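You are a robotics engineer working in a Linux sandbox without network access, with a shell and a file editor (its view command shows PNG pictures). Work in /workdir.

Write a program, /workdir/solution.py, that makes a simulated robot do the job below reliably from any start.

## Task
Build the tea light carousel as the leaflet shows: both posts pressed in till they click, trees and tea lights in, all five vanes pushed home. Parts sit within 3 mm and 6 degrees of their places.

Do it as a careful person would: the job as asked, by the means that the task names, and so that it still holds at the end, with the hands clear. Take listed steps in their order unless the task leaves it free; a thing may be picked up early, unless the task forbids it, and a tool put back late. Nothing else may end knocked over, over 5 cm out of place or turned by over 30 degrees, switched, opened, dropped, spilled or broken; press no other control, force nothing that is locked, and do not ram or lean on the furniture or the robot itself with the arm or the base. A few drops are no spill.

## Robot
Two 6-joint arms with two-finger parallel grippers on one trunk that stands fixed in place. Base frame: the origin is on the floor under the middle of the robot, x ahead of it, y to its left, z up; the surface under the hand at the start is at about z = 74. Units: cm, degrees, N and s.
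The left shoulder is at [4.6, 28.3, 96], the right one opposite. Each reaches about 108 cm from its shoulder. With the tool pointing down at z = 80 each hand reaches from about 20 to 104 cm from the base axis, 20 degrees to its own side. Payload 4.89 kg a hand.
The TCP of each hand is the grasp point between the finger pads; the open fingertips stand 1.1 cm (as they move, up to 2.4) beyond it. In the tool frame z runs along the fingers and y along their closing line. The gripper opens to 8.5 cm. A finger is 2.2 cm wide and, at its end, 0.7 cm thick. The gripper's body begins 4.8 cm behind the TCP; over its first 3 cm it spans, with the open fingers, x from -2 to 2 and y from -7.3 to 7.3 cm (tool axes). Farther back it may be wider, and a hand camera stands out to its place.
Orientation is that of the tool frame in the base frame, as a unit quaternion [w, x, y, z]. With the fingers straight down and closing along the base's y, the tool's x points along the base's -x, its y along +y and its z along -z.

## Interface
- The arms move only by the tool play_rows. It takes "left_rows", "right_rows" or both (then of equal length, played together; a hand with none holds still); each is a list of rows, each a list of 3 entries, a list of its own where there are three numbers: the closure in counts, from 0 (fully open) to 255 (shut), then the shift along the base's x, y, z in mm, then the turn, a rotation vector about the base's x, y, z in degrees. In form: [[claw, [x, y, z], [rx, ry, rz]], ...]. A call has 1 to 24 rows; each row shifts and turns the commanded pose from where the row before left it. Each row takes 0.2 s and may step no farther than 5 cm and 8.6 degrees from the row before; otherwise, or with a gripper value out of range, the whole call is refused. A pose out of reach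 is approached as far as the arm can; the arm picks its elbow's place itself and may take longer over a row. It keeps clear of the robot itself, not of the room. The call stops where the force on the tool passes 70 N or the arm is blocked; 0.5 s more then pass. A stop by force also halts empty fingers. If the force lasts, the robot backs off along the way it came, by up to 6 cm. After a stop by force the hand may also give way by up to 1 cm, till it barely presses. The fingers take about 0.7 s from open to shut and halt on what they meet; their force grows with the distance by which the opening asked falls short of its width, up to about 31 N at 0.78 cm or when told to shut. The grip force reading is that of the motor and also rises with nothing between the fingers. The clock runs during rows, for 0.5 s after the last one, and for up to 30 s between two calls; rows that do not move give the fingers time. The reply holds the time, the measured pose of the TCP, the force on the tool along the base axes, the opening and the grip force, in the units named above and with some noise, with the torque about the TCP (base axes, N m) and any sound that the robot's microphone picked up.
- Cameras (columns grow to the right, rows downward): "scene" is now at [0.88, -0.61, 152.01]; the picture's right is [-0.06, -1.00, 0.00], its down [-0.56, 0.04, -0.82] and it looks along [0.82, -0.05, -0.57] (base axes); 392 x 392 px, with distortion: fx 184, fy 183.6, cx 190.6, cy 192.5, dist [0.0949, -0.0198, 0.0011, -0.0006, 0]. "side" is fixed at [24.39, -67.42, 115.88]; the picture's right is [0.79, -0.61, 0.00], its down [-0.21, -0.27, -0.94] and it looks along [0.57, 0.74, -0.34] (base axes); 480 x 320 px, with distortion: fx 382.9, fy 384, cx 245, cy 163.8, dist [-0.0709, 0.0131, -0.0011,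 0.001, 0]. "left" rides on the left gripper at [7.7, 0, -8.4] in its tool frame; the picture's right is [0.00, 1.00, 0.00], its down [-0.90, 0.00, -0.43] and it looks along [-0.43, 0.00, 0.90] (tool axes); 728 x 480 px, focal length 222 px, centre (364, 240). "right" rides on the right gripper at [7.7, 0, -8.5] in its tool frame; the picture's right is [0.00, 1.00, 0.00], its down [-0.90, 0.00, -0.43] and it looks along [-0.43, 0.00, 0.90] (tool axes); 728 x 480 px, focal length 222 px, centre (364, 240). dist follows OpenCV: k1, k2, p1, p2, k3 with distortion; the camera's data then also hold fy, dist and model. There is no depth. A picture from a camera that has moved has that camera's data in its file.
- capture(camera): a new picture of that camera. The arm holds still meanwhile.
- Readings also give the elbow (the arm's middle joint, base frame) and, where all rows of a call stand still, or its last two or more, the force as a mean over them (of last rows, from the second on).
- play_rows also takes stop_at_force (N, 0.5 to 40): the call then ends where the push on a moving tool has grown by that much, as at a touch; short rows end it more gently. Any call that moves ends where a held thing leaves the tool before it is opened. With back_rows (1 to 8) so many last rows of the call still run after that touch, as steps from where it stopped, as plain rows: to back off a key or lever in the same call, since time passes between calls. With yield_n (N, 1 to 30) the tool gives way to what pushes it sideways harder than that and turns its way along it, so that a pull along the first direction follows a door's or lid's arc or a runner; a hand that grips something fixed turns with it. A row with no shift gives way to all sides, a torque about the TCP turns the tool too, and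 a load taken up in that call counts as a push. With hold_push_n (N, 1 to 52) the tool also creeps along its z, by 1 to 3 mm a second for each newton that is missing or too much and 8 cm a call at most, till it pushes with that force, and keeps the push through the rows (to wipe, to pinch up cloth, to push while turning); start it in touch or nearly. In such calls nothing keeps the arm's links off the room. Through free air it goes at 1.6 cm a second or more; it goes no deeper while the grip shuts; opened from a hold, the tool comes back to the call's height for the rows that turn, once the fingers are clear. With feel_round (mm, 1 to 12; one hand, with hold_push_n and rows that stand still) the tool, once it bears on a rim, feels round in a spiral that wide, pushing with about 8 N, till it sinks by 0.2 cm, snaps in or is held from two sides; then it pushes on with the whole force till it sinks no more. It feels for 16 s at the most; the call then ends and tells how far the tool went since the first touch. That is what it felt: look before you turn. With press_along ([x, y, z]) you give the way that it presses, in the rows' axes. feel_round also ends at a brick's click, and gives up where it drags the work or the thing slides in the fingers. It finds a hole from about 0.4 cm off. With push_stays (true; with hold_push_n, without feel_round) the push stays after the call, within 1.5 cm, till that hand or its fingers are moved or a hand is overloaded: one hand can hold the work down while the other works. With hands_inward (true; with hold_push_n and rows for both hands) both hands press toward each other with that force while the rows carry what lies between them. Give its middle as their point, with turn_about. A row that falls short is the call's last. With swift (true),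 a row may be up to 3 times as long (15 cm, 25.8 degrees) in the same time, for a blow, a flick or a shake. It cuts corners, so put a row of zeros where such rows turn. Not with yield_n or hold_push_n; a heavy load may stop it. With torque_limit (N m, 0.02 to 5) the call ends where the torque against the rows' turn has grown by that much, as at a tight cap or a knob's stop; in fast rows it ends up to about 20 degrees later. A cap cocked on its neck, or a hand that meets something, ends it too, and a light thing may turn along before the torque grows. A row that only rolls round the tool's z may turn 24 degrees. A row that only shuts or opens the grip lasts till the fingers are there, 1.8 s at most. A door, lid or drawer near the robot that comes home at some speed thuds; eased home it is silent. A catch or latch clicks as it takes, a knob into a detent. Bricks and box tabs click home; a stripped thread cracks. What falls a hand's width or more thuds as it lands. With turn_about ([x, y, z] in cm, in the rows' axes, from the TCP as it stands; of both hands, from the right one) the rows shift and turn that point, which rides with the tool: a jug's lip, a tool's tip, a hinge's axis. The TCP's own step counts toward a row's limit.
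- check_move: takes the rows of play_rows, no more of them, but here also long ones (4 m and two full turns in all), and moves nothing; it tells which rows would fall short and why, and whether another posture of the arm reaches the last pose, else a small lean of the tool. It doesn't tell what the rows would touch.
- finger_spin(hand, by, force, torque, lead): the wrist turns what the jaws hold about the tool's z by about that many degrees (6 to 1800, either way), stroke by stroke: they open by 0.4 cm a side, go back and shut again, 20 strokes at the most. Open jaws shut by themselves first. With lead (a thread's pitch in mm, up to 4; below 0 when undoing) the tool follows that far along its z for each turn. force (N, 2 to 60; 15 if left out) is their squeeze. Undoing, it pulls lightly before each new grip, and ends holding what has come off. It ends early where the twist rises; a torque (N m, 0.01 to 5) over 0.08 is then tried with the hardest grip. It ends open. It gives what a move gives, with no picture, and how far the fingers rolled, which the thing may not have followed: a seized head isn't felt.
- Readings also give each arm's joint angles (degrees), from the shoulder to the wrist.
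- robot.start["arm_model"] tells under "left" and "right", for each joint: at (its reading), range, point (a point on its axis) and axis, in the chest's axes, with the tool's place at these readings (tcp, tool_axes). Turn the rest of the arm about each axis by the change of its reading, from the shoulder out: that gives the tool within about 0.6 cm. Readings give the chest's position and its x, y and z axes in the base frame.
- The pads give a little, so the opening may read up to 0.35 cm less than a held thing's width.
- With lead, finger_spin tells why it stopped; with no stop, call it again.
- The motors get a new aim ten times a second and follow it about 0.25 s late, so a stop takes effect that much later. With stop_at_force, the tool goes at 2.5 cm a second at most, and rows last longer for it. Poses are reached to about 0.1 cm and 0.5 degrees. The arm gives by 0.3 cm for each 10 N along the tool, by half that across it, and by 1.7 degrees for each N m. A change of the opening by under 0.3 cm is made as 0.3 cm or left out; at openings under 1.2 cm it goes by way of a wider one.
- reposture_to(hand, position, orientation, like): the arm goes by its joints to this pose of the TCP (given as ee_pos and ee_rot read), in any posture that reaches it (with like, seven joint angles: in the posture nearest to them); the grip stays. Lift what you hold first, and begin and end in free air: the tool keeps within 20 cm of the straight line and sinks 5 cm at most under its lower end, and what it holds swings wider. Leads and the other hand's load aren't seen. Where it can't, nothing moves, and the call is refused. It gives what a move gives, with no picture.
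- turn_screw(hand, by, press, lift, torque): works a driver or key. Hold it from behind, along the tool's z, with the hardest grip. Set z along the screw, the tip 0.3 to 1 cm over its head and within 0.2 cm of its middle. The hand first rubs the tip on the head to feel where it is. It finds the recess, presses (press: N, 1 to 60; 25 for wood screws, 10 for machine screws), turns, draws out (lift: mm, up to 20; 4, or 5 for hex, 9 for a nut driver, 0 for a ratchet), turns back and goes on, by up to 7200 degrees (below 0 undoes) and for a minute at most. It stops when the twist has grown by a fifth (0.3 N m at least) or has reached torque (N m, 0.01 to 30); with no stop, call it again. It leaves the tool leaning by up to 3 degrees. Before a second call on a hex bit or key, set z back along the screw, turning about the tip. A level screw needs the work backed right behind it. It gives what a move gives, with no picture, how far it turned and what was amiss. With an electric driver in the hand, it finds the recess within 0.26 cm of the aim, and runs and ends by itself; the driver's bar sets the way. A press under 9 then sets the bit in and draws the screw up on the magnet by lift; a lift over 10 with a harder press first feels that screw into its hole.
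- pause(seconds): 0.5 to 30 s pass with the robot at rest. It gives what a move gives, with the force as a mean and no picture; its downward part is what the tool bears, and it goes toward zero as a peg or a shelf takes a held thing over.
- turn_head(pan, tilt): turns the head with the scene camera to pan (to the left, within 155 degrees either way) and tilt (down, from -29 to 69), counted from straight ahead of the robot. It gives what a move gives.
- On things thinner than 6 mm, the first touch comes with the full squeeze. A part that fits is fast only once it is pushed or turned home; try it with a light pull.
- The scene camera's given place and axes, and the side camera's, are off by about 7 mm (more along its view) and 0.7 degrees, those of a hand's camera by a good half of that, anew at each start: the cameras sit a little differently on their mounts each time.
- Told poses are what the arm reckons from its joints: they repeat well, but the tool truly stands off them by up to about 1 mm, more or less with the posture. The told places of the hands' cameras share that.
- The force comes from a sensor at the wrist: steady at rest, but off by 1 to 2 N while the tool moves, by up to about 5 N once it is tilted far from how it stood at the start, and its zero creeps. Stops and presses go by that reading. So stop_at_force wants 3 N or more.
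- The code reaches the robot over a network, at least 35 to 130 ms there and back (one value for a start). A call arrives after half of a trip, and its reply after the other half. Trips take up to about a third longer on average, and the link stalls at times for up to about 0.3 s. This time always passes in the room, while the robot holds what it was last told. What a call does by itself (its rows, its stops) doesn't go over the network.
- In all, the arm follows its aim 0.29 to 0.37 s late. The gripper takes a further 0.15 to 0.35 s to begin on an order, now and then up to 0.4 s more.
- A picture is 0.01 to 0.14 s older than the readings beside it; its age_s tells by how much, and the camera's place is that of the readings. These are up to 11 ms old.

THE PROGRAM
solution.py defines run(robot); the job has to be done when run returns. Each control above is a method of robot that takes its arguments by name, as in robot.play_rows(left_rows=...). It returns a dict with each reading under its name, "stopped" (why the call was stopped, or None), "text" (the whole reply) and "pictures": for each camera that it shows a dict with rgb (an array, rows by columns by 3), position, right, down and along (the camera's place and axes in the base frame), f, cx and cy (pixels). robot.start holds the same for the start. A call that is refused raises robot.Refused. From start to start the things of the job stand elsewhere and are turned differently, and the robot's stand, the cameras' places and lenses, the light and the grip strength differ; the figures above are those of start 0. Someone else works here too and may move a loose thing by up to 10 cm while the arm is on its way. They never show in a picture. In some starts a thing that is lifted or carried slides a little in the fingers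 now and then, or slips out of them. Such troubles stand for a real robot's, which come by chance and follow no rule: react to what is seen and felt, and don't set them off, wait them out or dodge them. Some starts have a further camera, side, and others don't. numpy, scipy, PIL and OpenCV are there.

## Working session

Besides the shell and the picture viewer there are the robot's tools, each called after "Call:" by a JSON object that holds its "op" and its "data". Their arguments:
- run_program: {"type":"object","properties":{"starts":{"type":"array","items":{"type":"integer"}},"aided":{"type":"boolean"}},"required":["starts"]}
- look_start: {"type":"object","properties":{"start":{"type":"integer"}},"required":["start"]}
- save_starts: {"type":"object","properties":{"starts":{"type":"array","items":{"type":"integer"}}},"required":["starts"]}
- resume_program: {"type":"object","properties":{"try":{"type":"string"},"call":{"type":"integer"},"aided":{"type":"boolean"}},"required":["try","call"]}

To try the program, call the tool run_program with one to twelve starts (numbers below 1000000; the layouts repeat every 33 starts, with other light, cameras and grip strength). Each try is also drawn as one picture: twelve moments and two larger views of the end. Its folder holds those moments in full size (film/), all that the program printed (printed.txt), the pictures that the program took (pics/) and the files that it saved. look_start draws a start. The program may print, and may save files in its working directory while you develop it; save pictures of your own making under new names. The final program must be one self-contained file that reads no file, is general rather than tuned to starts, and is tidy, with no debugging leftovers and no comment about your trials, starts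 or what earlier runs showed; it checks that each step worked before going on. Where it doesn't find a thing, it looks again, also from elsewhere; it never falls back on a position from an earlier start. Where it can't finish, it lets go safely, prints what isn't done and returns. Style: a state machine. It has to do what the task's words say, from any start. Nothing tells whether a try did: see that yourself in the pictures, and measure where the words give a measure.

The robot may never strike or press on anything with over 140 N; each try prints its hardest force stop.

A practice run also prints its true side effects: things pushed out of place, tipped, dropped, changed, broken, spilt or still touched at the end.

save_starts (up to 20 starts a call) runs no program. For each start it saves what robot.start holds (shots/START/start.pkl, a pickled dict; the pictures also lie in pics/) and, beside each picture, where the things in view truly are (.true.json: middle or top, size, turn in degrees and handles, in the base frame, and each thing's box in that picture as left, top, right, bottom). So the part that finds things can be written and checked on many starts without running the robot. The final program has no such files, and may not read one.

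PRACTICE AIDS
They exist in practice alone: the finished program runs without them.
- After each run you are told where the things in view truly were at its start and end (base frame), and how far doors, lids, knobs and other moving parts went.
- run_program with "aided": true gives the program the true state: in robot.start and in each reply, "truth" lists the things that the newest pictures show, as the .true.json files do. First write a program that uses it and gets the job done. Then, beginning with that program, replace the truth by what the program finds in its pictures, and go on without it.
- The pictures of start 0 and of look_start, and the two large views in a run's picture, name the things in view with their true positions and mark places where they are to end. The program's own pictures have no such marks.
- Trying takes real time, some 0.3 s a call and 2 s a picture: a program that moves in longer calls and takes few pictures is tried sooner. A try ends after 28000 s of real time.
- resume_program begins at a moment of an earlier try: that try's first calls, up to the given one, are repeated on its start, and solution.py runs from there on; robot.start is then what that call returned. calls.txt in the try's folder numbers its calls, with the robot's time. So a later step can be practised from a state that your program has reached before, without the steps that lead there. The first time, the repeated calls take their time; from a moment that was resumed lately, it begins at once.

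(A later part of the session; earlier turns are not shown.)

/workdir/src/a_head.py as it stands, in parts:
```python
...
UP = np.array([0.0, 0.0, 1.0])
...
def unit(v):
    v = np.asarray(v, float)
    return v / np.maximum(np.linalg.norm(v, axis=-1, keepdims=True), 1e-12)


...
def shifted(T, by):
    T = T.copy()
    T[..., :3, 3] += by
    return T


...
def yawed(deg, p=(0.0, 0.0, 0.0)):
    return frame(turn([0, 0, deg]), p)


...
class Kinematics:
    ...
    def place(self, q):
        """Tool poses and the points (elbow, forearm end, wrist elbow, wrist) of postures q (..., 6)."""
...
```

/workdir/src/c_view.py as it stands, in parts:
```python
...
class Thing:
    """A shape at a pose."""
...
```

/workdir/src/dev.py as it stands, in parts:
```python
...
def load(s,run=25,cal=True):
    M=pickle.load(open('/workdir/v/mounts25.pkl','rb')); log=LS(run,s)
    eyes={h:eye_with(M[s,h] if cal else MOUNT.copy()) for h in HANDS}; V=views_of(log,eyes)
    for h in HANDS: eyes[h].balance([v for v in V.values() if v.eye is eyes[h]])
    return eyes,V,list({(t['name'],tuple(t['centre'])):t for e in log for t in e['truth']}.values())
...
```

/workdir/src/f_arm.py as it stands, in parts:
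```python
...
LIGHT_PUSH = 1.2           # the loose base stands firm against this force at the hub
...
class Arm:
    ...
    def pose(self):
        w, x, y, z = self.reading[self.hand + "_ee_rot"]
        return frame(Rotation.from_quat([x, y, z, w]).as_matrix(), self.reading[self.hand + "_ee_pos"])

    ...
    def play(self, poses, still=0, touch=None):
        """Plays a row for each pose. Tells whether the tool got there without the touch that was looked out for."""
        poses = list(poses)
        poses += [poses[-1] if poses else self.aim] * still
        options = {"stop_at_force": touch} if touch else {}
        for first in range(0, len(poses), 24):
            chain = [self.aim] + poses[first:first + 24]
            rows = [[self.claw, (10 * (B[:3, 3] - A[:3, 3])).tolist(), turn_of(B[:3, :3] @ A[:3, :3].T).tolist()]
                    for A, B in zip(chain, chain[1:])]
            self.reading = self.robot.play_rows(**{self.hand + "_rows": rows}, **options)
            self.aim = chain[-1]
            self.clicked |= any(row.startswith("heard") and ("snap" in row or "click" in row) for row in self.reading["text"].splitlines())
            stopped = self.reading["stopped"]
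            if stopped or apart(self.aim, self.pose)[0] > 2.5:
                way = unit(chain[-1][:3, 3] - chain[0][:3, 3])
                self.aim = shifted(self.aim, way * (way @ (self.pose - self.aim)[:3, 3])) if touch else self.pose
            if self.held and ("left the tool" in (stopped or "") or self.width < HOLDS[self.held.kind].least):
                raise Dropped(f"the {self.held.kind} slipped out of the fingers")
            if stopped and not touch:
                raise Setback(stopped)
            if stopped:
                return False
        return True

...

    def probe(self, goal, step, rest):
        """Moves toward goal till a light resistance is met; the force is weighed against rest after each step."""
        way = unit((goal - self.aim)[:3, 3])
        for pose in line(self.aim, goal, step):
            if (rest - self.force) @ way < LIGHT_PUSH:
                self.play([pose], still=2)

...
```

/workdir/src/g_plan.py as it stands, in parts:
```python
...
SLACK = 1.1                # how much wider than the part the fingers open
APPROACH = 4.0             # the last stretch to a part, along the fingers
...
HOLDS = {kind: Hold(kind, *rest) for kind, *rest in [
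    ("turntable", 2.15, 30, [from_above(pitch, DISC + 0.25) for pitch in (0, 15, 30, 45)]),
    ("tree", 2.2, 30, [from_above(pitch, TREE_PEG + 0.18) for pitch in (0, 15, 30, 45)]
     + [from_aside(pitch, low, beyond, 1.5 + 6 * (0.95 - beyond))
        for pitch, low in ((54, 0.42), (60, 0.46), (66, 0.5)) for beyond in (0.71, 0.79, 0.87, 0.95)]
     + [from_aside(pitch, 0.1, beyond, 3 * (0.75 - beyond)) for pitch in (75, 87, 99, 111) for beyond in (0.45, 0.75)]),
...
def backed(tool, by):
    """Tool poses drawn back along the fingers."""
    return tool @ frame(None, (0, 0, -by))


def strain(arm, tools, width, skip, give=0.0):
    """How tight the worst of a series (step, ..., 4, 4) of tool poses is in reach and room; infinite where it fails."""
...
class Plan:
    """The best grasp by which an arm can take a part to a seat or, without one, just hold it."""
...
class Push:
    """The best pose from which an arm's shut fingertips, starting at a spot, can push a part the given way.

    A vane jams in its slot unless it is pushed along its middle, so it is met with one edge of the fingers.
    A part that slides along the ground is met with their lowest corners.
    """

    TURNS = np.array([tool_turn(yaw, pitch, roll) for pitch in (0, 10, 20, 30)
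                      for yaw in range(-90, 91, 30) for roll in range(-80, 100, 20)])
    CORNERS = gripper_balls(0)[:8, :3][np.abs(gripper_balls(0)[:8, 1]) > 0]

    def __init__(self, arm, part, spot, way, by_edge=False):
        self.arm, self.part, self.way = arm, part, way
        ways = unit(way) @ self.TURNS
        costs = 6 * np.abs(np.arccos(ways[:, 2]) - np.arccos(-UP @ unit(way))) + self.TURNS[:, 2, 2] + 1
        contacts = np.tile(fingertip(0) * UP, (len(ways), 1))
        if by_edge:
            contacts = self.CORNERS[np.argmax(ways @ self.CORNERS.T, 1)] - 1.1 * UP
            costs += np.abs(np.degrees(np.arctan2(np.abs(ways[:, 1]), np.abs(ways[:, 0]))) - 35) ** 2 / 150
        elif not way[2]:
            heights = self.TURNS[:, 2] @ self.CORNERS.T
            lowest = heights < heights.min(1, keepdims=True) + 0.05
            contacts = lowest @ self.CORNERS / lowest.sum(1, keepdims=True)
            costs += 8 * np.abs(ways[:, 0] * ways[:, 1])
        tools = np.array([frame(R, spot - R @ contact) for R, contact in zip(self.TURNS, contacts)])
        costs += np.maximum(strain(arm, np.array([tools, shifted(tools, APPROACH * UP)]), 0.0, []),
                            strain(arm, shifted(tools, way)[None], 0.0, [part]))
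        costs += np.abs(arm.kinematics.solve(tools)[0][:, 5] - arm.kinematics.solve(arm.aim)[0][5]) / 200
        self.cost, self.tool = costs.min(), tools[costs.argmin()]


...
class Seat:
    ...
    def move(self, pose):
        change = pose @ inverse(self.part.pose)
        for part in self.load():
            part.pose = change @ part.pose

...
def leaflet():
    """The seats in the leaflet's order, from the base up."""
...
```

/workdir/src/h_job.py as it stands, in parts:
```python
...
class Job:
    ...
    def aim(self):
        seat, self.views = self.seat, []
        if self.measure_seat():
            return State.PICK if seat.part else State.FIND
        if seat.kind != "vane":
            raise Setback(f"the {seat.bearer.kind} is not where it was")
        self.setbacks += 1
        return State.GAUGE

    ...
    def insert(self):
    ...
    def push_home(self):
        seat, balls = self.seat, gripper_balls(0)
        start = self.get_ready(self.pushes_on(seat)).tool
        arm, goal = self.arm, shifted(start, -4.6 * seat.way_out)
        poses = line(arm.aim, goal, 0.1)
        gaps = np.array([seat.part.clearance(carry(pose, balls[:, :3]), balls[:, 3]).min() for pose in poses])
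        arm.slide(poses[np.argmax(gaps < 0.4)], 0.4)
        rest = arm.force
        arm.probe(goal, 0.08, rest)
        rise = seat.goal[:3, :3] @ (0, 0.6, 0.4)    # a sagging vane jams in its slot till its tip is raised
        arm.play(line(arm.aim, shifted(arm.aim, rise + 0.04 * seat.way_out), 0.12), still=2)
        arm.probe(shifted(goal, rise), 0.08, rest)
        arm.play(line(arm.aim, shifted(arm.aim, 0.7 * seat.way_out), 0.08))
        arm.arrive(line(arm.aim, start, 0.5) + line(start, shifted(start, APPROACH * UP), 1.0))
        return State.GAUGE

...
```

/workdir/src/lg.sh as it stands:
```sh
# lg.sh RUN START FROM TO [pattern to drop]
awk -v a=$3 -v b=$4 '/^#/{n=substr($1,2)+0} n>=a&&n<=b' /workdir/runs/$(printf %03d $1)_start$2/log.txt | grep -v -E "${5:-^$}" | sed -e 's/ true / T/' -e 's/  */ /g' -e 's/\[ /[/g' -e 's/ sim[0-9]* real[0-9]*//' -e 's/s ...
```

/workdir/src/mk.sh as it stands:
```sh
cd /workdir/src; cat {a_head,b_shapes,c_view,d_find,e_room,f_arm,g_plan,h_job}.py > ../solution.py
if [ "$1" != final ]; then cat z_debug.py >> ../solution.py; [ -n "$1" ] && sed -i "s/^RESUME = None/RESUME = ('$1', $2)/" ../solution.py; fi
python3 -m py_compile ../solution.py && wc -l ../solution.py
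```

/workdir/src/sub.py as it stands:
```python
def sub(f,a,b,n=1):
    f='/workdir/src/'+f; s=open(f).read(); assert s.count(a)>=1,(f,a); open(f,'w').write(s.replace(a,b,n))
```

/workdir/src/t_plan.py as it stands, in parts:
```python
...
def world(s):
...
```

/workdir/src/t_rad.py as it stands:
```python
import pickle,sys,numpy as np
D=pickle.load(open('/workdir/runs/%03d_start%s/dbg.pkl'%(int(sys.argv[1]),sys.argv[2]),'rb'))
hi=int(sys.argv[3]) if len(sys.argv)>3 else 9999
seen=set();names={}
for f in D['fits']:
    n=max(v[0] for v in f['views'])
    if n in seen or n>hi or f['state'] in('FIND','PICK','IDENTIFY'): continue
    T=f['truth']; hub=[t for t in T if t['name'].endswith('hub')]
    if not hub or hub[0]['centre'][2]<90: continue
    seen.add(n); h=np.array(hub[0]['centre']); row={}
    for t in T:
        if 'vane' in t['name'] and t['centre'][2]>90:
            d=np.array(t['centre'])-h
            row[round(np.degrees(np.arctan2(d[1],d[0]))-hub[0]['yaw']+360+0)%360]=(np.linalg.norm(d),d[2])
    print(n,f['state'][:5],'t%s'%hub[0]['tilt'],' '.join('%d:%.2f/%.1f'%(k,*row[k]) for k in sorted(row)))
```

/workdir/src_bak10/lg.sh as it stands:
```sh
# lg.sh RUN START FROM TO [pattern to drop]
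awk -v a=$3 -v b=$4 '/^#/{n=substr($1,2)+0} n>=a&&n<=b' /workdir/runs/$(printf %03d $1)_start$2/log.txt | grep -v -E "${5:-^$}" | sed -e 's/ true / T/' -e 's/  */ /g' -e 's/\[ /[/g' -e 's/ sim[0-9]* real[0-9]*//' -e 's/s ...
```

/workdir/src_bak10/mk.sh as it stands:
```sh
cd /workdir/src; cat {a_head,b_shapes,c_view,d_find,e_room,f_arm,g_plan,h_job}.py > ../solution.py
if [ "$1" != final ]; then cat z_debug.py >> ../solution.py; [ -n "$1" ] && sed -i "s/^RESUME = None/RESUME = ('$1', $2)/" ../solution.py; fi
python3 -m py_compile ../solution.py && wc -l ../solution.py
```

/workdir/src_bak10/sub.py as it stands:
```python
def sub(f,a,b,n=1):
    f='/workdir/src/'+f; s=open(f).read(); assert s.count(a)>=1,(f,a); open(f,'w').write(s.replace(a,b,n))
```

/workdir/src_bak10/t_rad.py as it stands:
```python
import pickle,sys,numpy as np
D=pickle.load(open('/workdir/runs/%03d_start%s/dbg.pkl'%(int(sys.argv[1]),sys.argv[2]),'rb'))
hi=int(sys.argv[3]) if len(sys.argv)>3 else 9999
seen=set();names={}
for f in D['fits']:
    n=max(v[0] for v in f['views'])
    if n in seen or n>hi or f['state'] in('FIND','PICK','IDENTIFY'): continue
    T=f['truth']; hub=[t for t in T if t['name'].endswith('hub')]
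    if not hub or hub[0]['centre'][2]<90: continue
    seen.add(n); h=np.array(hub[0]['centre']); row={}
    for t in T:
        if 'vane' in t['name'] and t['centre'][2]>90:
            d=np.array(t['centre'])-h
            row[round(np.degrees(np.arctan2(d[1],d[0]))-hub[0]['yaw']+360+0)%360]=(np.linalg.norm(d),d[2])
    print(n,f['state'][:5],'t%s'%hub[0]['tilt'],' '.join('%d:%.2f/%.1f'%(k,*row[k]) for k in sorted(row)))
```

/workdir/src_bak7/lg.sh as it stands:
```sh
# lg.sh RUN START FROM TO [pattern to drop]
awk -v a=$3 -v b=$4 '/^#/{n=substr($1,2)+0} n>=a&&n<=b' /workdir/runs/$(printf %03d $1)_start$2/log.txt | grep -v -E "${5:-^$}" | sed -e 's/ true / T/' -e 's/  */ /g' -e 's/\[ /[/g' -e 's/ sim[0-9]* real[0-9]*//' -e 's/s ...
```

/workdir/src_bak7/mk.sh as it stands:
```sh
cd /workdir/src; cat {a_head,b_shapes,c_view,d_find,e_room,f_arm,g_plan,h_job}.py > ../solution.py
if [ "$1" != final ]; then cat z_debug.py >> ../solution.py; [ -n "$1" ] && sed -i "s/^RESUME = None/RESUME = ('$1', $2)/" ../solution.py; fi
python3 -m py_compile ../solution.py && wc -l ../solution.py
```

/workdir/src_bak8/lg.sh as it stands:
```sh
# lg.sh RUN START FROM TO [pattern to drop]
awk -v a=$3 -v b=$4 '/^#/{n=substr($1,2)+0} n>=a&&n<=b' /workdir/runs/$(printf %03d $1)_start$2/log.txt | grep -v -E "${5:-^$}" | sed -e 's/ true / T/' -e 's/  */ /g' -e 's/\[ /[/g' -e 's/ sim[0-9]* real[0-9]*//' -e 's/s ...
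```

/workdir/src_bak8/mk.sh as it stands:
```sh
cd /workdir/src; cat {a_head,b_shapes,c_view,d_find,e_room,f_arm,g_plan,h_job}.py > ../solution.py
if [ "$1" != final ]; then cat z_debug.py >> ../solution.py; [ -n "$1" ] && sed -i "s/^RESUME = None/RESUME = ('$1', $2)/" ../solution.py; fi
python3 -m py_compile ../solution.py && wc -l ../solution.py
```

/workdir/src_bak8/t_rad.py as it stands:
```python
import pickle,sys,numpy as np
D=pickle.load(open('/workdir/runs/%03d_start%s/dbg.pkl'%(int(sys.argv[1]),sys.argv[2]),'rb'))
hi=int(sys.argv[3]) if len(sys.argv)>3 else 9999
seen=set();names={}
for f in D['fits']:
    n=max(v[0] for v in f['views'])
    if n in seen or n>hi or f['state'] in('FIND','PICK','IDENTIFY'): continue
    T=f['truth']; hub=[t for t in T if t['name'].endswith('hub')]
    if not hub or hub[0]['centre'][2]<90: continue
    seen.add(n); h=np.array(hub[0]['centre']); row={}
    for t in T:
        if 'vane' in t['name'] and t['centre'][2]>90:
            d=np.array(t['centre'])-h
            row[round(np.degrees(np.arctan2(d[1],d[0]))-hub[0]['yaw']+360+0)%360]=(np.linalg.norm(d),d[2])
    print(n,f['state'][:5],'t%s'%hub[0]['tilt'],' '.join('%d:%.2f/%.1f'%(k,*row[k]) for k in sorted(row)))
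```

```bash
cd /workdir/src; cat dev.py | head -20; ls ../shots | tr '\n' ' '; cat > t_bear.py <<'EOF'
__name__='x'
exec(open('/workdir/src/t_plan.py').read())
for s in map(int,sys.argv[1:]):
    room,arms=world(s); seats=leaflet(); seats[0].part=room.parts[0]; arm=arms[1]
    for st in seats[1:-1]:
        lo=[p for p in room.parts if p.kind==st.kind and all(p is not x.part for x in seats)]
        st.part=lo[0] if lo else Thing(st.kind,np.eye(4))
        if not lo: room.parts.append(st.part)
        st.part.pose=st.goal
    last=seats[-1]; hub=last.bearer; v=[p for p in room.parts if p.kind=='vane' and all(p is not x.part for x in seats)][0]
    out='%d base %s:'%(s,seats[0].part.pose[:2,3].round())
    for b in (-58,-72,-86):
        hub.move(hub.part.pose@yawed(b-last.bearing)); P=Plan(arm,v,last); out+=' %d:%.1f'%(b,P.cost)
    g=HOLDS['vane'].poses[4,0]
    seat=seats[-2]; hub.move(hub.part.pose@yawed(-58-seat.bearing))
    turns=np.arange(-120,121,3); hubs=np.array([hub.part.pose@yawed(a) for a in turns]); tools=hubs@seat.place@P.grasp
    steps=np.array([backed(tools,by) for by in (0,APPROACH)]); bl=turns[np.isinf(strain(arm,steps,3.6+SLACK,hub.load()))&(turns!=0)]
    print(out,'range',-58+bl[bl<0].max(initial=-123)+3,-58+bl[bl>0].min(initial=123)-3,flush=True)
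EOF
bash mk.sh; python3 t_bear.py $(seq 0 19)
```

```text
import sys,pickle,glob,time,os
from scipy.optimize import least_squares
sys.path.insert(0,'/workdir/src')
from mont import L,mont
def build(*names):
    return ''.join(open('/workdir/src/%s.py'%n).read() for n in names)
exec(build(*[n for n in ('a_head','b_shapes','c_view','d_find','e_room','f_arm','g_plan','h_job') if os.path.exists('/workdir/src/%s.py'%n)]))
def overlay(view,items,scale=4,size=None,centre=None,name=''):
    """items: (shape,pose)"""
    P=[];K=[];W=[]
    for sh,T in items:
        p,_,_,k=sh.seen_from(carry(inverse(T),view.pose[:3,3])); P.append(view.project(carry(T,p)));K.append(k);W.append(carry(T,p))
    P=np.vstack(P);K=np.hstack(K)
    ok=(P[:,0]>0)&(P[:,0]<728)&(P[:,1]>0)&(P[:,1]<480)
    if not ok.any(): ok[:]=True
    lo,hi=P[ok].min(0)-10,P[ok].max(0)+10
    c=(lo+hi)/2 if centre is None else np.array(centre)
    if size is None: size=(int((hi-lo)[0]*scale),int((hi-lo)[1]*scale))
    elif scale is None: scale=min(size[0]/(hi-lo)[0],size[1]/(hi-lo)[1])
    M=np.array([[scale,0,size[0]/2-scale*c[0]],[0,scale,size[1]/2-scale*c[1]]])
0 1 10 11 12 13 14 15 16 17 18 19 2 20 21 22 23 24 25 26 27 28 29 3 30 31 4 5 6 7 8 9 2495 ../solution.py
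0 base [84.  0.]: -58:0.9 -72:1.0 -86:1.1 range -142 8
1 base [84.  0.]: -58:0.9 -72:1.0 -86:1.1 range -142 8
2 base [84.  0.]: -58:0.9 -72:1.0 -86:1.1 range -142 8
3 base [89. -5.]: -58:0.9 -72:1.0 -86:1.1 range -145 -4
4 base [84. -5.]: -58:0.9 -72:1.0 -86:1.1 range -145 14
5 base [ 84. -10.]: -58:0.9 -72:1.0 -86:1.1 range -148 17
6 base [89. -5.]: -58:0.9 -72:1.0 -86:1.1 range -145 -4
7 base [84. 10.]: -58:0.9 -72:1.0 -86:1.1 range -136 -7
8 base [84.  0.]: -58:0.9 -72:1.0 -86:1.1 range -142 8
9 base [84.  0.]: -58:0.9 -72:1.0 -86:1.1 range -142 8
10 base [ 89. -10.]: -58:0.9 -72:1.0 -86:1.0 range -148 2
11 base [84.  5.]: -58:0.9 -72:1.0 -86:1.1 range -139 2
12 base [84.  0.]: -58:0.9 -72:1.0 -86:1.1 range -142 8
13 base [84.  0.]: -58:0.9 -72:1.0 -86:1.1 range -142 8
14 base [84.  0.]: -58:0.9 -72:1.0 -86:1.1 range -142 8
15 base [89. -5.]: -58:0.9 -72:1.0 -86:1.1 range -145 -4
16 base [84.  0.]: -58:0.9 -72:1.0 -86:1.1 range -142 8
17 base [84.  0.]: -58:0.9 -72:1.0 -86:1.1 range -142 8
18 base [84. 10.]: -58:0.9 -72:1.0 -86:1.1 range -136 -7
19 base [84.  5.]: -58:0.9 -72:1.0 -86:1.1 range -139 2
```

```bash
cd /workdir/src; python3 - <<'EOF'
from sub import sub
sub('g_plan.py', "for pitch in (0, 10, 20, 30)\n                      for yaw", "for pitch in (0, 10, 20, 30, 45, 60)\n                      for yaw")
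sub('g_plan.py', " + self.TURNS[:, 2, 2] + 1\n", " + (self.TURNS[:, 2, 2] + 1) * (1 + 4 * (self.TURNS[:, 2, 2] > -0.8))\n")
EOF
python3 - <<'EOF'
import sys; sys.path.insert(0,'/workdir/src')
from sub import sub
sub('g_plan.py', """        costs = 6 * np.abs(np.arccos(ways[:, 2]) - np.arccos(-UP @ unit(way))) + (self.TURNS[:, 2, 2] + 1) * (1 + 4 * (self.TURNS[:, 2, 2] > -0.8))
""", """        costs = 6 * np.abs(np.arccos(ways[:, 2]) - np.arccos(-UP @ unit(way))) + np.interp(self.TURNS[:, 2, 2], [-1, -0.86, -0.5], [0, 0.14, 3])
""")
EOF
bash mk.sh 052_start30 597
```

```text
2495 ../solution.py
```

Call:
{"op": "resume_program", "data": {"try": "052_start30", "call": 597, "aided": true}}

```text
start 30: the program ran to its end; ended at 1642 s after 211 calls; force stops 0; side effects: none; picture: runs/055_start30/film.png
truly, at the start (base frame, cm): carousel turntable middle [74.4, 19.0, 76.8], turned -90.0 degrees; wooden tree middle [73.1, 32.0, 77.5], turned -139.0 degrees; beeswax tea light middle [64.2, -15.4, 75.7], turned 142.0 degrees; wooden tree middle [76.1, 25.9, 77.5], turned -136.0 degrees; beeswax tea light middle [73.9, -37.7, 75.5], turned 41.0 degrees; carousel bridge middle [63.5, 3.3, 75.4], turned 81.0 degrees; carousel spindle middle [90.4, 26.0, 82.4], turned -90.0 degrees; carousel hub middle [78.4, -16.5, 75.9], turned -90.0 degrees; carousel vane middle [89.7, -17.5, 75.7], turned 0.0 degrees; carousel vane middle [89.7, -24.5, 75.7], turned 0.0 degrees; carousel vane middle [89.7, -31.5, 75.7], turned 0.0 degrees; carousel vane middle [78.7, -24.5, 75.7], turned 0.0 degrees; carousel vane middle [78.7, -31.5, 75.7], turned 0.0 degrees; carousel post middle [90.4, 33.0, 81.7], turned -90.0 degrees; carousel post middle [90.4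, 19.0, 81.7], turned -90.0 degrees; carousel base middle [83.9, 0.0, 76.4], turned -90.0 degrees
truly, at the end (base frame, cm): carousel turntable middle [83.9, 0.1, 78.6], turned -85.0 degrees; wooden tree middle [84.2, -2.8, 80.5], turned -164.0 degrees; beeswax tea light middle [90.7, 0.0, 77.7], turned 142.0 degrees; wooden tree middle [83.7, 2.9, 80.5], turned -150.0 degrees; beeswax tea light middle [77.0, 0.0, 77.7], turned 89.0 degrees; carousel bridge middle [83.9, 0.0, 88.4], turned 90.0 degrees; carousel spindle middle [83.8, -0.1, 86.2], turned -90.0 degrees; carousel hub middle [83.7, -0.3, 93.4], turned 57.0 degrees; carousel vane middle [83.9, -5.7, 93.0], turned -89.0 degrees; carousel vane middle [88.9, -1.8, 93.2], turned -17.0 degrees; carousel vane middle [80.5, 4.0, 93.2], turned 127.0 degrees; carousel vane middle [86.6, 4.2, 93.4], turned 58.0 degrees; carousel vane middle [78.7, -2.1, 93.0], turned -161.0 degrees; carousel post middle [83.9, -7.2, 82.4], turned -114.0 degrees; carousel post middle [83.9, 7.2, 82.4], turned -102.0 degrees
miss vane; the carousel is built
calls 808 sim 1642 real 1311
```

```bash
cd /workdir/src; cat ../runs/055_start30/printed.txt; python3 t_rad.py 55 30; bash lg.sh 55 30 597 680 'best vane|fit tree|fit light|best base' 150 | head -70
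```

```text
miss vane; the carousel is built
calls 808 sim 1642 real 1311
602 AIM t5 71:5.48/-0.8 144:5.42/-0.6 216:5.33/0.1 359:5.54/-0.3
616 ALIGN t5 71:5.48/-0.8 144:5.42/-0.6 216:5.39/0.1 288:7.72/0.7 359:5.54/-0.3
626 AIM_A t6 70:5.59/-0.8 144:5.56/-0.7 215:5.32/0.1 270:12.76/0.3 359:5.54/-0.2
629 ALIGN t6 70:5.59/-0.8 144:5.56/-0.7 215:5.32/0.1 288:7.58/0.7 359:5.54/-0.2
654 CHECK t1 70:5.96/-0.5 142:5.92/-0.5 215:5.31/-0.2 290:5.35/-0.1 359:5.56/-0.2
659 INSPE t1 70:5.96/-0.5 142:5.92/-0.5 215:5.31/-0.2 290:5.35/-0.1 359:5.56/-0.2
663 INSPE t1 70:5.96/-0.5 142:5.92/-0.5 215:5.31/-0.2 290:5.35/-0.1 359:5.56/-0.2
686 GAUGE t2 69:5.92/-0.4 142:5.76/-0.2 216:5.40/-0.1 289:5.42/-0.3 359:5.59/-0.4
709 GAUGE t1 69:5.87/-0.3 141:5.73/-0.3 215:5.32/-0.3 288:5.37/-0.3 359:5.63/-0.2
728 GAUGE t1 71:5.70/-0.1 142:5.73/-0.3 216:5.42/-0.3 288:5.39/-0.3 359:5.55/-0.2
754 GAUGE t1 70:5.75/-0.2 142:5.39/-0.1 214:5.42/-0.2 287:5.35/-0.3 358:5.53/-0.3
779 GAUGE t2 70:5.39/0.0 143:5.42/-0.1 214:5.42/-0.3 287:5.45/-0.4 359:5.61/-0.2
807 GAUGE t2 0:5.35/0.0 70:5.36/-0.2 143:5.33/-0.4 215:5.42/-0.4 287:5.42/-0.2
#598 CHOOSE  plan right vane [89.63 -24.4 75.87] -> [84.46 -0.69 93.58] cost 0.8 pitch 6
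#598 AIM  f1 best hub+4 v[600, 602] s0.73 [83.75 0.38 93.45] t5.5 y87 d[0.02 0.03 -0.04] r0.3 T[83.8 0.3 93.4] t5 y14.0
 f2 best hub v[600, 602] s0.60 [83.75 0.38 93.44] t4.9 y86 d[-0. 0. -0.01] r0.8 T[83.8 0.3 93.4] t5 y14.0
#602 FIND  f3 settle vane v[604, 607] s0.87 [89.67 -24.43 75.75] t1.4 y0 d[0.04 -0.03 -0.12] r1.4 T[89.7 -24.5 75.7] t0 y0.0
#607 PICK  f4 fit vane v[609] s0.87 [89.63 -24.43 75.81] t0.8 y0 d[-0.03 0. 0.06] r0.8 T[89.7 -24.5 75.7] t0 y0.0
 f5 fit vane v[604, 607, 609] s0.87 [89.66 -24.43 75.75] t1.2 y0 d[-0. 0. 0.] r0.2 T[89.7 -24.5 75.7] t0 y0.0
 f6 fit vane v[613] s0.73 [89.59 -24.42 78.23] t1.1 y0 d[0.02 -0.02 0.02] r0.3 T[89.7 -24.5 78.2] t0 y0.0
#613 TRANSPORT #614 ALIGN  f7 fit vane v[616] s0.79 [87.86 -6.08 94.08] t29.4 y-58 d[0.01 -0.04 -0.01] r0.3 T[87.9 -6.2 94.1] t29 y-58.0
 f8 best hub v[616] s0.70 [83.74 0.35 93.43] t4.9 y86 d[-0.01 -0.03 -0. ] r0.0 T[83.8 0.3 93.4] t5 y14.0
 target [87.36 -6.94 95.69] way [0.54 -0.84 0.08]
#616 FIND_SLOT  #617 r 5 [87.5, -7.12, 95.72] [-0.19, -0.36, -0.17] w 3.6 
 T#618 d-0.12 z0.07 s-0.03 F(-0.4 0.0 0.2)
 T#619 d-0.03 z0.07 s0.01 F(-0.3 -0.1 0.1)
 T#620 d0.09 z0.08 s-0.02 F(0.7 -0.1 0.2)
 T#621 d0.26 z0.11 s-0.03 F(2.2 -0.4 0.0)
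#621 WITHDRAW  #622 r 12 [87.91, -7.75, 95.78] [-0.57, 0.42, -0.39] w 3.6 
 !!! MISS vane
#622 AIM_ANEW  f10 best hub+4 v[624, 626] s0.72 [83.61 0.37 93.43] t6.3 y86 d[-0.07 0.01 0.05] r1.9 T[83.7 0.3 93.4] t6 y14.0
 f11 best hub v[624, 626] s0.58 [83.62 0.41 93.41] t5.7 y86 d[0.02 0.03 -0.02] r1.1 T[83.7 0.3 93.4] t6 y14.0
#626 TRANSPORT #627 ALIGN  f12 fit vane v[629] s0.80 [87.67 -6.05 94.11] t29.8 y-58 d[0.01 -0.04 -0. ] r0.3 T[87.7 -6.1 94.1] t29 y-58.0
 f13 best hub v[629] s0.68 [83.65 0.36 93.41] t5.6 y86 d[0.03 -0.05 0. ] r0.0 T[83.7 0.3 93.4] t6 y14.0
 target [87.24 -6.92 95.77] way [0.53 -0.84 0.1 ]
#629 FIND_SLOT  #630 r 5 [87.36, -7.1, 95.78] [-0.45, -0.05, -0.43] w 3.6 
 T#631 d-0.10 z0.05 s0.00 F(-0.2 -0.1 -0.3)
 T#632 d0.06 z-0.04 s-0.11 F(-0.5 -0.3 -0.1)
 T#633 d0.10 z-0.05 s-0.05 F(0.6 -0.3 -0.1)
 T#634 d0.28 z-0.02 s-0.09 F(-0.2 0.1 0.1)
 T#635 d0.39 z-0.02 s-0.12 F(-0.2 0.4 -0.0)
 T#636 d0.52 z0.00 s-0.14 F(-0.1 0.3 0.1)
 T#637 d0.61 z0.01 s-0.07 F(-0.0 -0.1 -0.0)
 T#638 d0.84 z0.02 s-0.08 F(0.1 -0.2 -0.7)
#638 EASE_IN  T#639 d0.97 z0.00 s-0.10 F(-0.2 -0.4 -0.5)
 T#640 d1.05 z0.00 s-0.05 F(-0.4 -0.6 -0.2)
 T#641 d1.16 z0.03 s-0.09 F(-0.1 -0.7 -0.5)
 T#642 d1.32 z0.03 s-0.11 F(0.1 -0.3 -0.8)
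 T#643 d1.43 z0.04 s-0.11 F(1.3 0.0 -0.2)
#643 TURN_HUB  #644 r 21 [90.0, -2.84, 94.96] [-1.17, 0.02, -0.14] w 3.6 
 #645 r 3 [89.9, -2.82, 94.98] [-0.43, -0.11, 0.02] w 3.6 
 #646 r 3 [89.83, -2.82, 94.98] [0.84, 0.17, 0.22] w 3.6 
 #647 r 3 [90.13, -2.92, 94.97] [-0.9, 0.3, 0.3] w 3.6 
#647 RELEASE #650 CHECK  f15 best hub+5 v[652, 654] s0.62 [83.74 0.06 93.47] t1.7 y125 d[-0.06 -0.09 0.07] r1.7 T[83.8 0. 93.4] t1 y53.0
 f16 fit vane v[652, 654] s0.79 [88.86 -1.58 93.41] t31.1 y-17 d[0.08 0.19 0.05] r3.6 T[88.9 -1.6 93.3] t30 y-18.0
 f17 settle vane v[652, 654] s0.79 [88.86 -1.6 93.44] t29.9 y-16 d[0.08 0.17 0.07] r4.5 T[88.9 -1.6 93.3] t30 y-18.0
#654 CHOOSE  plan right vane [88.78 -1.77 93.36] -> [84.94 -0.35 93.49] cost 0.8 pitch 6
#654 INSPECT  f19 best turntable+2 v[656, 659] s0.79 [83.89 0.09 78.59] t0.5 y94 d[0.04 0.01 -0.03] r0.8 T[83.9 0. 78.6] t0 y-86.0
 f25 best hub+5 v[661, 663] s0.56 [83.76 0.17 93.45] t1.2 y125 d[0.08 0.08 -0.07] r1.3 T[83.8 0. 93.4] t1 y53.0
 f31 fit hub v[661, 663] s0.47 [83.71 0.13 93.45] t1.2 y125 d[-0.05 -0.04 0. ] r0.0 T[83.8 0. 93.4] t1 y53.0
 f37 fit hub v[661, 663] s0.47 [83.71 0.13 93.45] t1.2 y125 d[-0. -0. 0.] r0.0 T[83.8 0. 93.4] t1 y53.0
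#663 CHOOSE  plan right vane [88.88 -1.54 93.44] -> [82.49 -0.24 93.43] cost 0.8 pitch 6
#663 PUSH_HOME  #664 r 2 [88.03, -10.17, 99.82] [-0.7, 0.55, 0.13] w 0.0 
 #665 r 13 [69.84, -3.43, 93.38] [-0.66, -0.16, 0.6] w 0.0 
 #666 r 9 [72.41, -2.61, 93.44] [-0.64, 0.15, 0.15] w 0.0 
 #667 r 3 [72.5, -2.62, 93.46] [-0.57, 0.18, 0.32] w 0.0 
 #668 r 3 [72.49, -2.62, 93.46] [-0.49, 0.17, 0.35] w 0.0 
 #669 r 3 [72.58, -2.5, 93.43] [-0.76, 0.07, 0.46] w 0.0 
 #670 r 3 [72.7, -2.51, 93.44] [-0.79, -0.15, 0.33] w 0.0 
 #671 r 3 [72.8, -2.51, 93.44] [-0.57, -0.34, 0.51] w 0.0 
 #672 r 3 [72.89, -2.53, 93.43] [-0.61, -0.46, 0.25] w 0.0 
 #673 r 3 [72.89, -2.53, 93.43] [-0.67, -0.49, 0.21] w 0.0 
 #674 r 3 [72.99, -2.53, 93.43] [-0.57, -0.37, 0.33] w 0.0 
 #675 r 3 [73.09, -2.41, 93.44] [-0.46, -0.48, 0.56] w 0.0 
 #676 r 3 [73.18, -2.41, 93.43] [-0.5, -0.24, 0.49] w 0.0 
 #677 r 3 [73.24, -2.43, 93.48] [-1.27, -0.33, 0.42] w 0.0 
 #678 r 3 [73.32, -2.42, 93.45] [-2.01, -0.59, 0.35] w 0.0 
 #679 r 9 [73.41, -2.65, 94.07] [-1.42, 0.03, -0.79] w 0.0 
 #680 r 3 [73.47, -2.66, 94.1] [-1.95, -0.07, -0.83] w 0.0 
 #681 r 9 [72.86, -2.77, 94.08] [-0.1, -0.2, 0.0] w 0.0 
 #682 r 13 [69.97, -3.41, 97.39] [-0.4, -0.13, -0.63] w 0.0 
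```

```bash
cd /workdir/src; bash lg.sh 55 30 663 808 'fit tree|fit light|best base|fit hub|best hub|best vane' 150 | awk '/ r 3 /{n=split($0,a,/[][]/); printf "(%s) ", a[4]; next}{print}' | cut -c1-420
```

```text
#663 CHOOSE  plan right vane [88.88 -1.54 93.44] -> [82.49 -0.24 93.43] cost 0.8 pitch 6
#663 PUSH_HOME  #664 r 2 [88.03, -10.17, 99.82] [-0.7, 0.55, 0.13] w 0.0 
 #665 r 13 [69.84, -3.43, 93.38] [-0.66, -0.16, 0.6] w 0.0 
 #666 r 9 [72.41, -2.61, 93.44] [-0.64, 0.15, 0.15] w 0.0 
(-0.57, 0.18, 0.32) (-0.49, 0.17, 0.35) (-0.76, 0.07, 0.46) (-0.79, -0.15, 0.33) (-0.57, -0.34, 0.51) (-0.61, -0.46, 0.25) (-0.67, -0.49, 0.21) (-0.57, -0.37, 0.33) (-0.46, -0.48, 0.56) (-0.5, -0.24, 0.49) (-1.27, -0.33, 0.42) (-2.01, -0.59, 0.35)  #679 r 9 [73.41, -2.65, 94.07] [-1.42, 0.03, -0.79] w 0.0 
(-1.95, -0.07, -0.83)  #681 r 9 [72.86, -2.77, 94.08] [-0.1, -0.2, 0.0] w 0.0 
 #682 r 13 [69.97, -3.41, 97.39] [-0.4, -0.13, -0.63] w 0.0 
#682 GAUGE #686 CHOOSE  plan right vane [89.27 -1.23 93.13] -> [83.35 1.33 93.35] cost 0.8 pitch 6
#686 PUSH_HOME  #687 r 2 [77.5, -1.24, 104.53] [-0.21, -0.07, -0.36] w 0.0 
 #688 r 16 [75.79, 11.93, 93.47] [-0.52, 0.67, -0.61] w 0.0 
 #689 r 9 [77.31, 9.89, 93.5] [-0.71, -0.24, 0.01] w 0.0 
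(-0.86, 0.02, 0.18) (-0.54, 0.25, -0.06) (-0.35, 0.3, -0.56) (-0.31, 0.34, -0.52) (-0.23, -0.01, 0.0) (-0.2, -0.01, 0.01) (-0.73, 0.08, -0.09) (-0.85, 0.05, -0.24) (-1.06, 0.03, -0.23) (-0.9, 0.24, -0.34) (-1.3, 1.09, -0.1)  #701 r 9 [77.56, 9.14, 94.14] [-0.74, 0.25, -0.51] w 0.0 
(-0.51, 0.47, -0.26) (-1.12, 1.04, -0.15)  #704 r 9 [77.21, 9.54, 94.06] [-0.6, 0.2, -0.3] w 0.0 
 #705 r 12 [75.76, 11.96, 97.39] [-1.01, -0.13, -0.74] w 0.0 
#705 GAUGE #709 CHOOSE  plan right vane [89.32 -1.44 93.13] -> [83.25 0.9 93.42] cost 0.8 pitch 6
#709 PUSH_HOME  #710 r 2 [88.42, -9.84, 99.68] [-1.16, -0.39, -0.51] w 0.0 
 #711 r 15 [75.03, 11.02, 93.73] [0.03, 0.69, -0.15] w 0.0 
 #712 r 9 [76.74, 9.04, 93.71] [-0.59, 0.6, -0.26] w 0.0 
(-0.51, 0.58, -0.5) (-0.43, 0.54, -0.57) (-0.05, 0.57, -0.58) (-0.32, 0.52, -0.62) (-0.16, 0.6, -0.47) (-1.28, 1.65, -0.43)  #719 r 9 [76.73, 8.41, 94.28] [-0.85, 0.4, -0.11] w 0.0 
(-1.12, 0.56, -0.24) (-1.63, 1.1, -0.32) (-1.77, 1.51, 0.14)  #723 r 9 [76.54, 8.82, 94.33] [-0.7, 0.1, 0.0] w 0.0 
 #724 r 12 [75.09, 11.05, 97.7] [-0.52, 0.11, -0.1] w 0.0 
#724 GAUGE #728 CHOOSE  plan right vane [89.28 -1.57 93.18] -> [82.86 -0.55 93.44] cost 0.8 pitch 6
#728 PUSH_HOME  #729 r 2 [88.33, -10.29, 99.79] [-0.68, 0.6, -0.1] w 0.0 
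 #730 r 14 [70.67, -4.86, 93.9] [0.11, 0.06, -0.23] w 0.0 
 #731 r 9 [73.14, -3.9, 93.86] [-0.65, 0.14, 0.12] w 0.0 
(-0.71, 0.16, -0.06) (-0.75, 0.1, -0.13) (-0.41, -0.15, -0.51) (-0.43, 0.04, -0.5) (-0.65, -0.09, -0.44) (-0.7, -0.09, -0.4) (-0.55, 0.07, -0.55) (-1.01, 0.12, -0.25) (-0.72, 0.22, -0.28) (-1.15, 0.27, -0.27) (-2.48, -0.23, 0.03)  #743 r 9 [73.95, -3.84, 94.51] [-0.73, 0.26, -0.53] w 0.0 
(-0.85, 0.46, -0.11) (-0.89, 0.45, -0.18) (-0.92, 0.42, -0.24) (-1.54, 0.05, -0.26) (-1.9, -0.06, -0.32)  #749 r 9 [73.71, -4.02, 94.54] [-0.1, 0.6, -0.5] w 0.0 
 #750 r 13 [70.59, -4.85, 97.93] [-0.43, 0.25, 0.08] w 0.0 
#750 GAUGE #754 CHOOSE  plan right vane [89.36 -1.05 93.11] -> [83.26 1.16 93.44] cost 0.8 pitch 6
#754 PUSH_HOME  #755 r 2 [77.81, -1.45, 104.51] [0.08, 0.33, -0.24] w 0.0 
 #756 r 17 [74.78, 10.79, 93.9] [-0.24, 0.45, -0.06] w 0.0 
 #757 r 9 [76.53, 8.9, 93.88] [-0.17, 0.14, 0.05] w 0.0 
(-0.33, 0.46, 0.02) (-0.52, 0.15, 0.16) (-0.2, 0.33, 0.0) (-0.36, 0.46, -0.04) (-0.43, 0.52, -0.09) (-0.61, 0.44, 0.0) (-0.61, 0.45, 0.0) (-0.73, 0.53, -0.13) (-0.86, 0.98, -0.28) (-1.23, 0.8, -0.14) (-1.56, 1.17, 0.16)  #769 r 9 [76.81, 8.01, 94.56] [0.02, 0.29, -0.44] w 0.0 
(-0.25, 0.48, -0.3) (-0.62, 0.45, -0.08) (-1.14, 0.76, -0.35) (-2.33, 2.19, -0.07)  #774 r 9 [76.56, 8.29, 94.54] [-0.2, 0.1, 0.1] w 0.0 
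 #775 r 13 [74.68, 10.77, 97.9] [-0.34, -0.04, -0.03] w 0.0 
#775 GAUGE #779 CHOOSE  plan right vane [89.41 -1.36 93.12] -> [84.7 1. 93.41] cost 0.8 pitch 6
#779 PUSH_HOME  #780 r 17 [43.87, -44.05, 103.98] [-0.26, -0.41, -0.02] w 8.49 
(-0.08, 0.17, 0.0)  #782 l 2 [43.97, 43.99, 104.02] [0.92, -1.13, 0.71] w 0.0 
 #783 l 17 [90.77, 12.05, 94.06] [2.08, -2.09, 1.04] w 0.0 
 #784 l 9 [89.55, 9.87, 93.92] [1.62, -1.6, 1.04] w 0.0 
 #785 l 3 [89.55, 9.87, 93.92] [1.69, -1.65, 1.01] w 0.0 
 #786 l 3 [89.43, 9.78, 93.9] [2.01, -1.56, 0.94] w 0.0 
 #787 l 3 [89.45, 9.69, 93.89] [1.83, -1.48, 0.91] w 0.0 
 #788 l 3 [89.32, 9.57, 93.92] [1.75, -1.74, 0.82] w 0.0 
 #789 l 3 [89.32, 9.57, 93.91] [1.67, -1.84, 0.78] w 0.0 
 #790 l 3 [89.34, 9.47, 93.9] [1.8, -1.78, 0.7] w 0.0 
 #791 l 3 [89.25, 9.37, 93.9] [1.87, -1.83, 0.66] w 0.0 
 #792 l 3 [89.25, 9.37, 93.9] [1.87, -1.87, 0.7] w 0.0 
 #793 l 3 [89.16, 9.28, 93.9] [1.92, -1.84, 0.63] w 0.0 
 #794 l 3 [89.14, 9.18, 93.91] [1.86, -1.99, 1.02] w 0.0 
 #795 l 3 [89.14, 9.18, 93.91] [1.81, -2.15, 0.98] w 0.0 
 #796 l 3 [89.04, 9.07, 93.92] [1.99, -1.73, 0.84] w 0.0 
 #797 l 3 [89.08, 9.0, 93.89] [2.27, -1.07, 1.09] w 0.0 
 #798 l 3 [89.01, 8.98, 93.89] [2.91, 0.31, 1.22] w 0.0 
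 #799 l 9 [88.79, 9.08, 94.56] [1.72, -2.06, 0.8] w 0.0 
 #800 l 3 [88.79, 9.09, 94.55] [1.77, -2.01, 0.79] w 0.0 
 #801 l 3 [88.7, 9.02, 94.56] [2.48, -0.62, 0.7] w 0.0 
 #802 l 9 [89.01, 9.59, 94.54] [1.9, -2.4, 1.2] w 0.0 
 #803 l 13 [90.85, 12.15, 97.9] [1.64, -2.04, 0.78] w 0.0 
#803 GAUGE #807 FINISH 
```

```bash
cd /workdir/src; python3 - <<'EOF'
from sub import sub
sub('f_arm.py', """    def probe(self, goal, step, rest):""", """    def probe(self, goal, step, rest, limit=LIGHT_PUSH):""")
sub('f_arm.py', """            if (rest - self.force) @ way < LIGHT_PUSH:""", """            if (rest - self.force) @ way < limit:""")
sub('h_job.py', """        rest = arm.force
        arm.probe(goal, 0.08, rest)
""", """        rest, limit = arm.force, LIGHT_PUSH + 0.3 * min(seat.pushes - 1, 3)
        arm.probe(goal, 0.08, rest)
""")
sub('h_job.py', "arm.probe(shifted(goal, rise), 0.08, rest)", "arm.probe(shifted(goal, rise), 0.08, rest, limit)")
EOF
cd ../runs; for d in 04[4-9]_* 05[0-2]_*; do echo "$d: $(sed -e 's/miss [a-z]*; //g' $d/printed.txt | grep -v '^calls' | grep -v 'is built' | sed -e 's/is not where it was/MOVED/' -e 's/slipped out of the fingers/SLIP/' -e 's/the //g' | tr '\n' ';' | cut -c1-260)"; done | grep -v ': $'
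```

```text
044_start0: TRANSPORT: spindle SLIP;
044_start1: IDENTIFY: not found: bridge;IDENTIFY: not found: bridge;INSERT: turntable does not go in;CHECK: tree is not in its place;IDENTIFY: not found: bridge;CHOOSE: there is no way to fit a tree;CHOOSE: there is no way to fit a tree;CHOOSE: there is no way to fit a tr
044_start22: IDENTIFY: not found: bridge;IDENTIFY: not found: bridge;CHOOSE: no bridge was found;IDENTIFY: not found: bridge;CHOOSE: no bridge was found;CHOOSE: no bridge was found;CHOOSE: no bridge was found;CHOOSE: no bridge was found;too long;
044_start9: CHECK: light is not in its place;CHOOSE: there is no way to fit a bridge;FIND: spindle MOVED;FIND: spindle MOVED;FIND: spindle MOVED;CHOOSE: no spindle was found;CHOOSE: there is no way to fit a spindle;too long;
045_start10: PICK: light is no longer there;
045_start11: IDENTIFY: base was not found;IDENTIFY: base was not found;IDENTIFY: base was not found;CHOOSE: there is no way to fit a vane;CHOOSE: there is no way to fit a vane;CHOOSE: there is no way to fit a vane;CHOOSE: there is no way to fit a vane;CHOOSE: there is no w
045_start7: IDENTIFY: base was not found;IDENTIFY: base was not found;Traceback (most recent call last):;  File "solution.py", line 2295, in run;    n = j.setbacks; last = state; state = j.step(state);                                          ~~~~~~^^^^^^^;  File "solutio
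045_start8: TRANSPORT: there is no clear way for tree;TRANSPORT: there is no clear way for tree;TRANSPORT: there is no clear way for tree;TRANSPORT: there is no clear way for tree;TRANSPORT: there is no clear way for tree;TRANSPORT: there is no clear way for tree;too long
046_start11: TRANSPORT: there is no clear way for vane;
047_start12: PICK: light is no longer there;
047_start13: too long;
047_start14: TRANSPORT: light SLIP;INSERT: vane does not go in;
047_start15: INSERT: light does not go in;
047_start7: too long;
048_start16: ALIGN: hub MOVED;
048_start18: CHECK: spindle is not in its place;FIND: spindle MOVED;CHOOSE: no spindle was found;CHOOSE: no spindle was found;
048_start19: ALIGN: hub MOVED;ALIGN: hub MOVED;CHECK: vane is not in its place;AIM: hub MOVED;too long;
048_start20: PICK: spindle is no longer there;
048_start21: ALIGN: hub MOVED;
049_start19: lift 0.25 side 0.00 k 16 short 0.81 true [83.5  5.3 93.4] t5 y90.0 | true [83.6  5.2 93.4] t5 y89.0 0.96 0.94/0.4 0.85/0.9 0.85/1.1 0.87/1.0 0.87/1.2 0.88/1.4 0.89/1.6 0.87/1.8 0.85/2.0 0.86/2.2 0.86/2.3 0.84/1.8 0.84/1.7 0.82/1.4 0.84/1.0 0.81/0.9;lift 0.15 s
050_start19: lift 0.05 [-0.03  0.06] k 0 short 0.96 true [83.6  5.2 93.4] t5 y86.0 [0.03 0.03 0.01] [0.03 0.03 0.01] ;lift 0.15 [0.07 0.08] k 0 short 0.36 true [83.6  5.  93.4] t6 y88.0 [-0.02  0.03  0.  ] [-0.02  0.03  0.  ] ;lift -0.05 [-0.04 -0.06] k 0 short 1.01 true [
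051_start19: CHECK: vane is not in its place;INSERT: vane does not go in;PICK: stopped in row 2 (right hand): held thing left tool; commanded pose is now measured one;AIM: hub MOVED;AIM: hub MOVED;AIM: hub MOVED;too long;
051_start26: PICK: bridge SLIP;TRANSPORT: vane SLIP;
051_start27: FIND: bridge MOVED;IDENTIFY: not found: bridge;FIND: bridge MOVED;FIND: bridge MOVED;CHOOSE: no bridge was found;FIND: bridge MOVED;too long;
051_start28: INSERT: light does not go in;IDENTIFY: not found: vane;IDENTIFY: not found: hub, vane;FIND: hub MOVED;AIM: spindle MOVED;CHOOSE: no hub was found;too long;
051_start29: PICK: spindle is no longer there;
052_start19: ALIGN: hub MOVED;
052_start30: SHOVE: vane cannot be gripped where it lies;SHOVE: vane cannot be gripped where it lies;too long;
052_start31: FIND: tree MOVED;PICK: fingers met something on their way to tree;PICK: fingers met something on their way to tree;PICK: fingers met something on their way to tree;PICK: fingers met something on their way to tree;PICK: fingers met something on their way to tre
```

```bash
cd /workdir/src; bash mk.sh; df -h /workdir | tail -1
```

```text
2495 ../solution.py
/dev/vda        252G  9.6G   72G  12% /
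```

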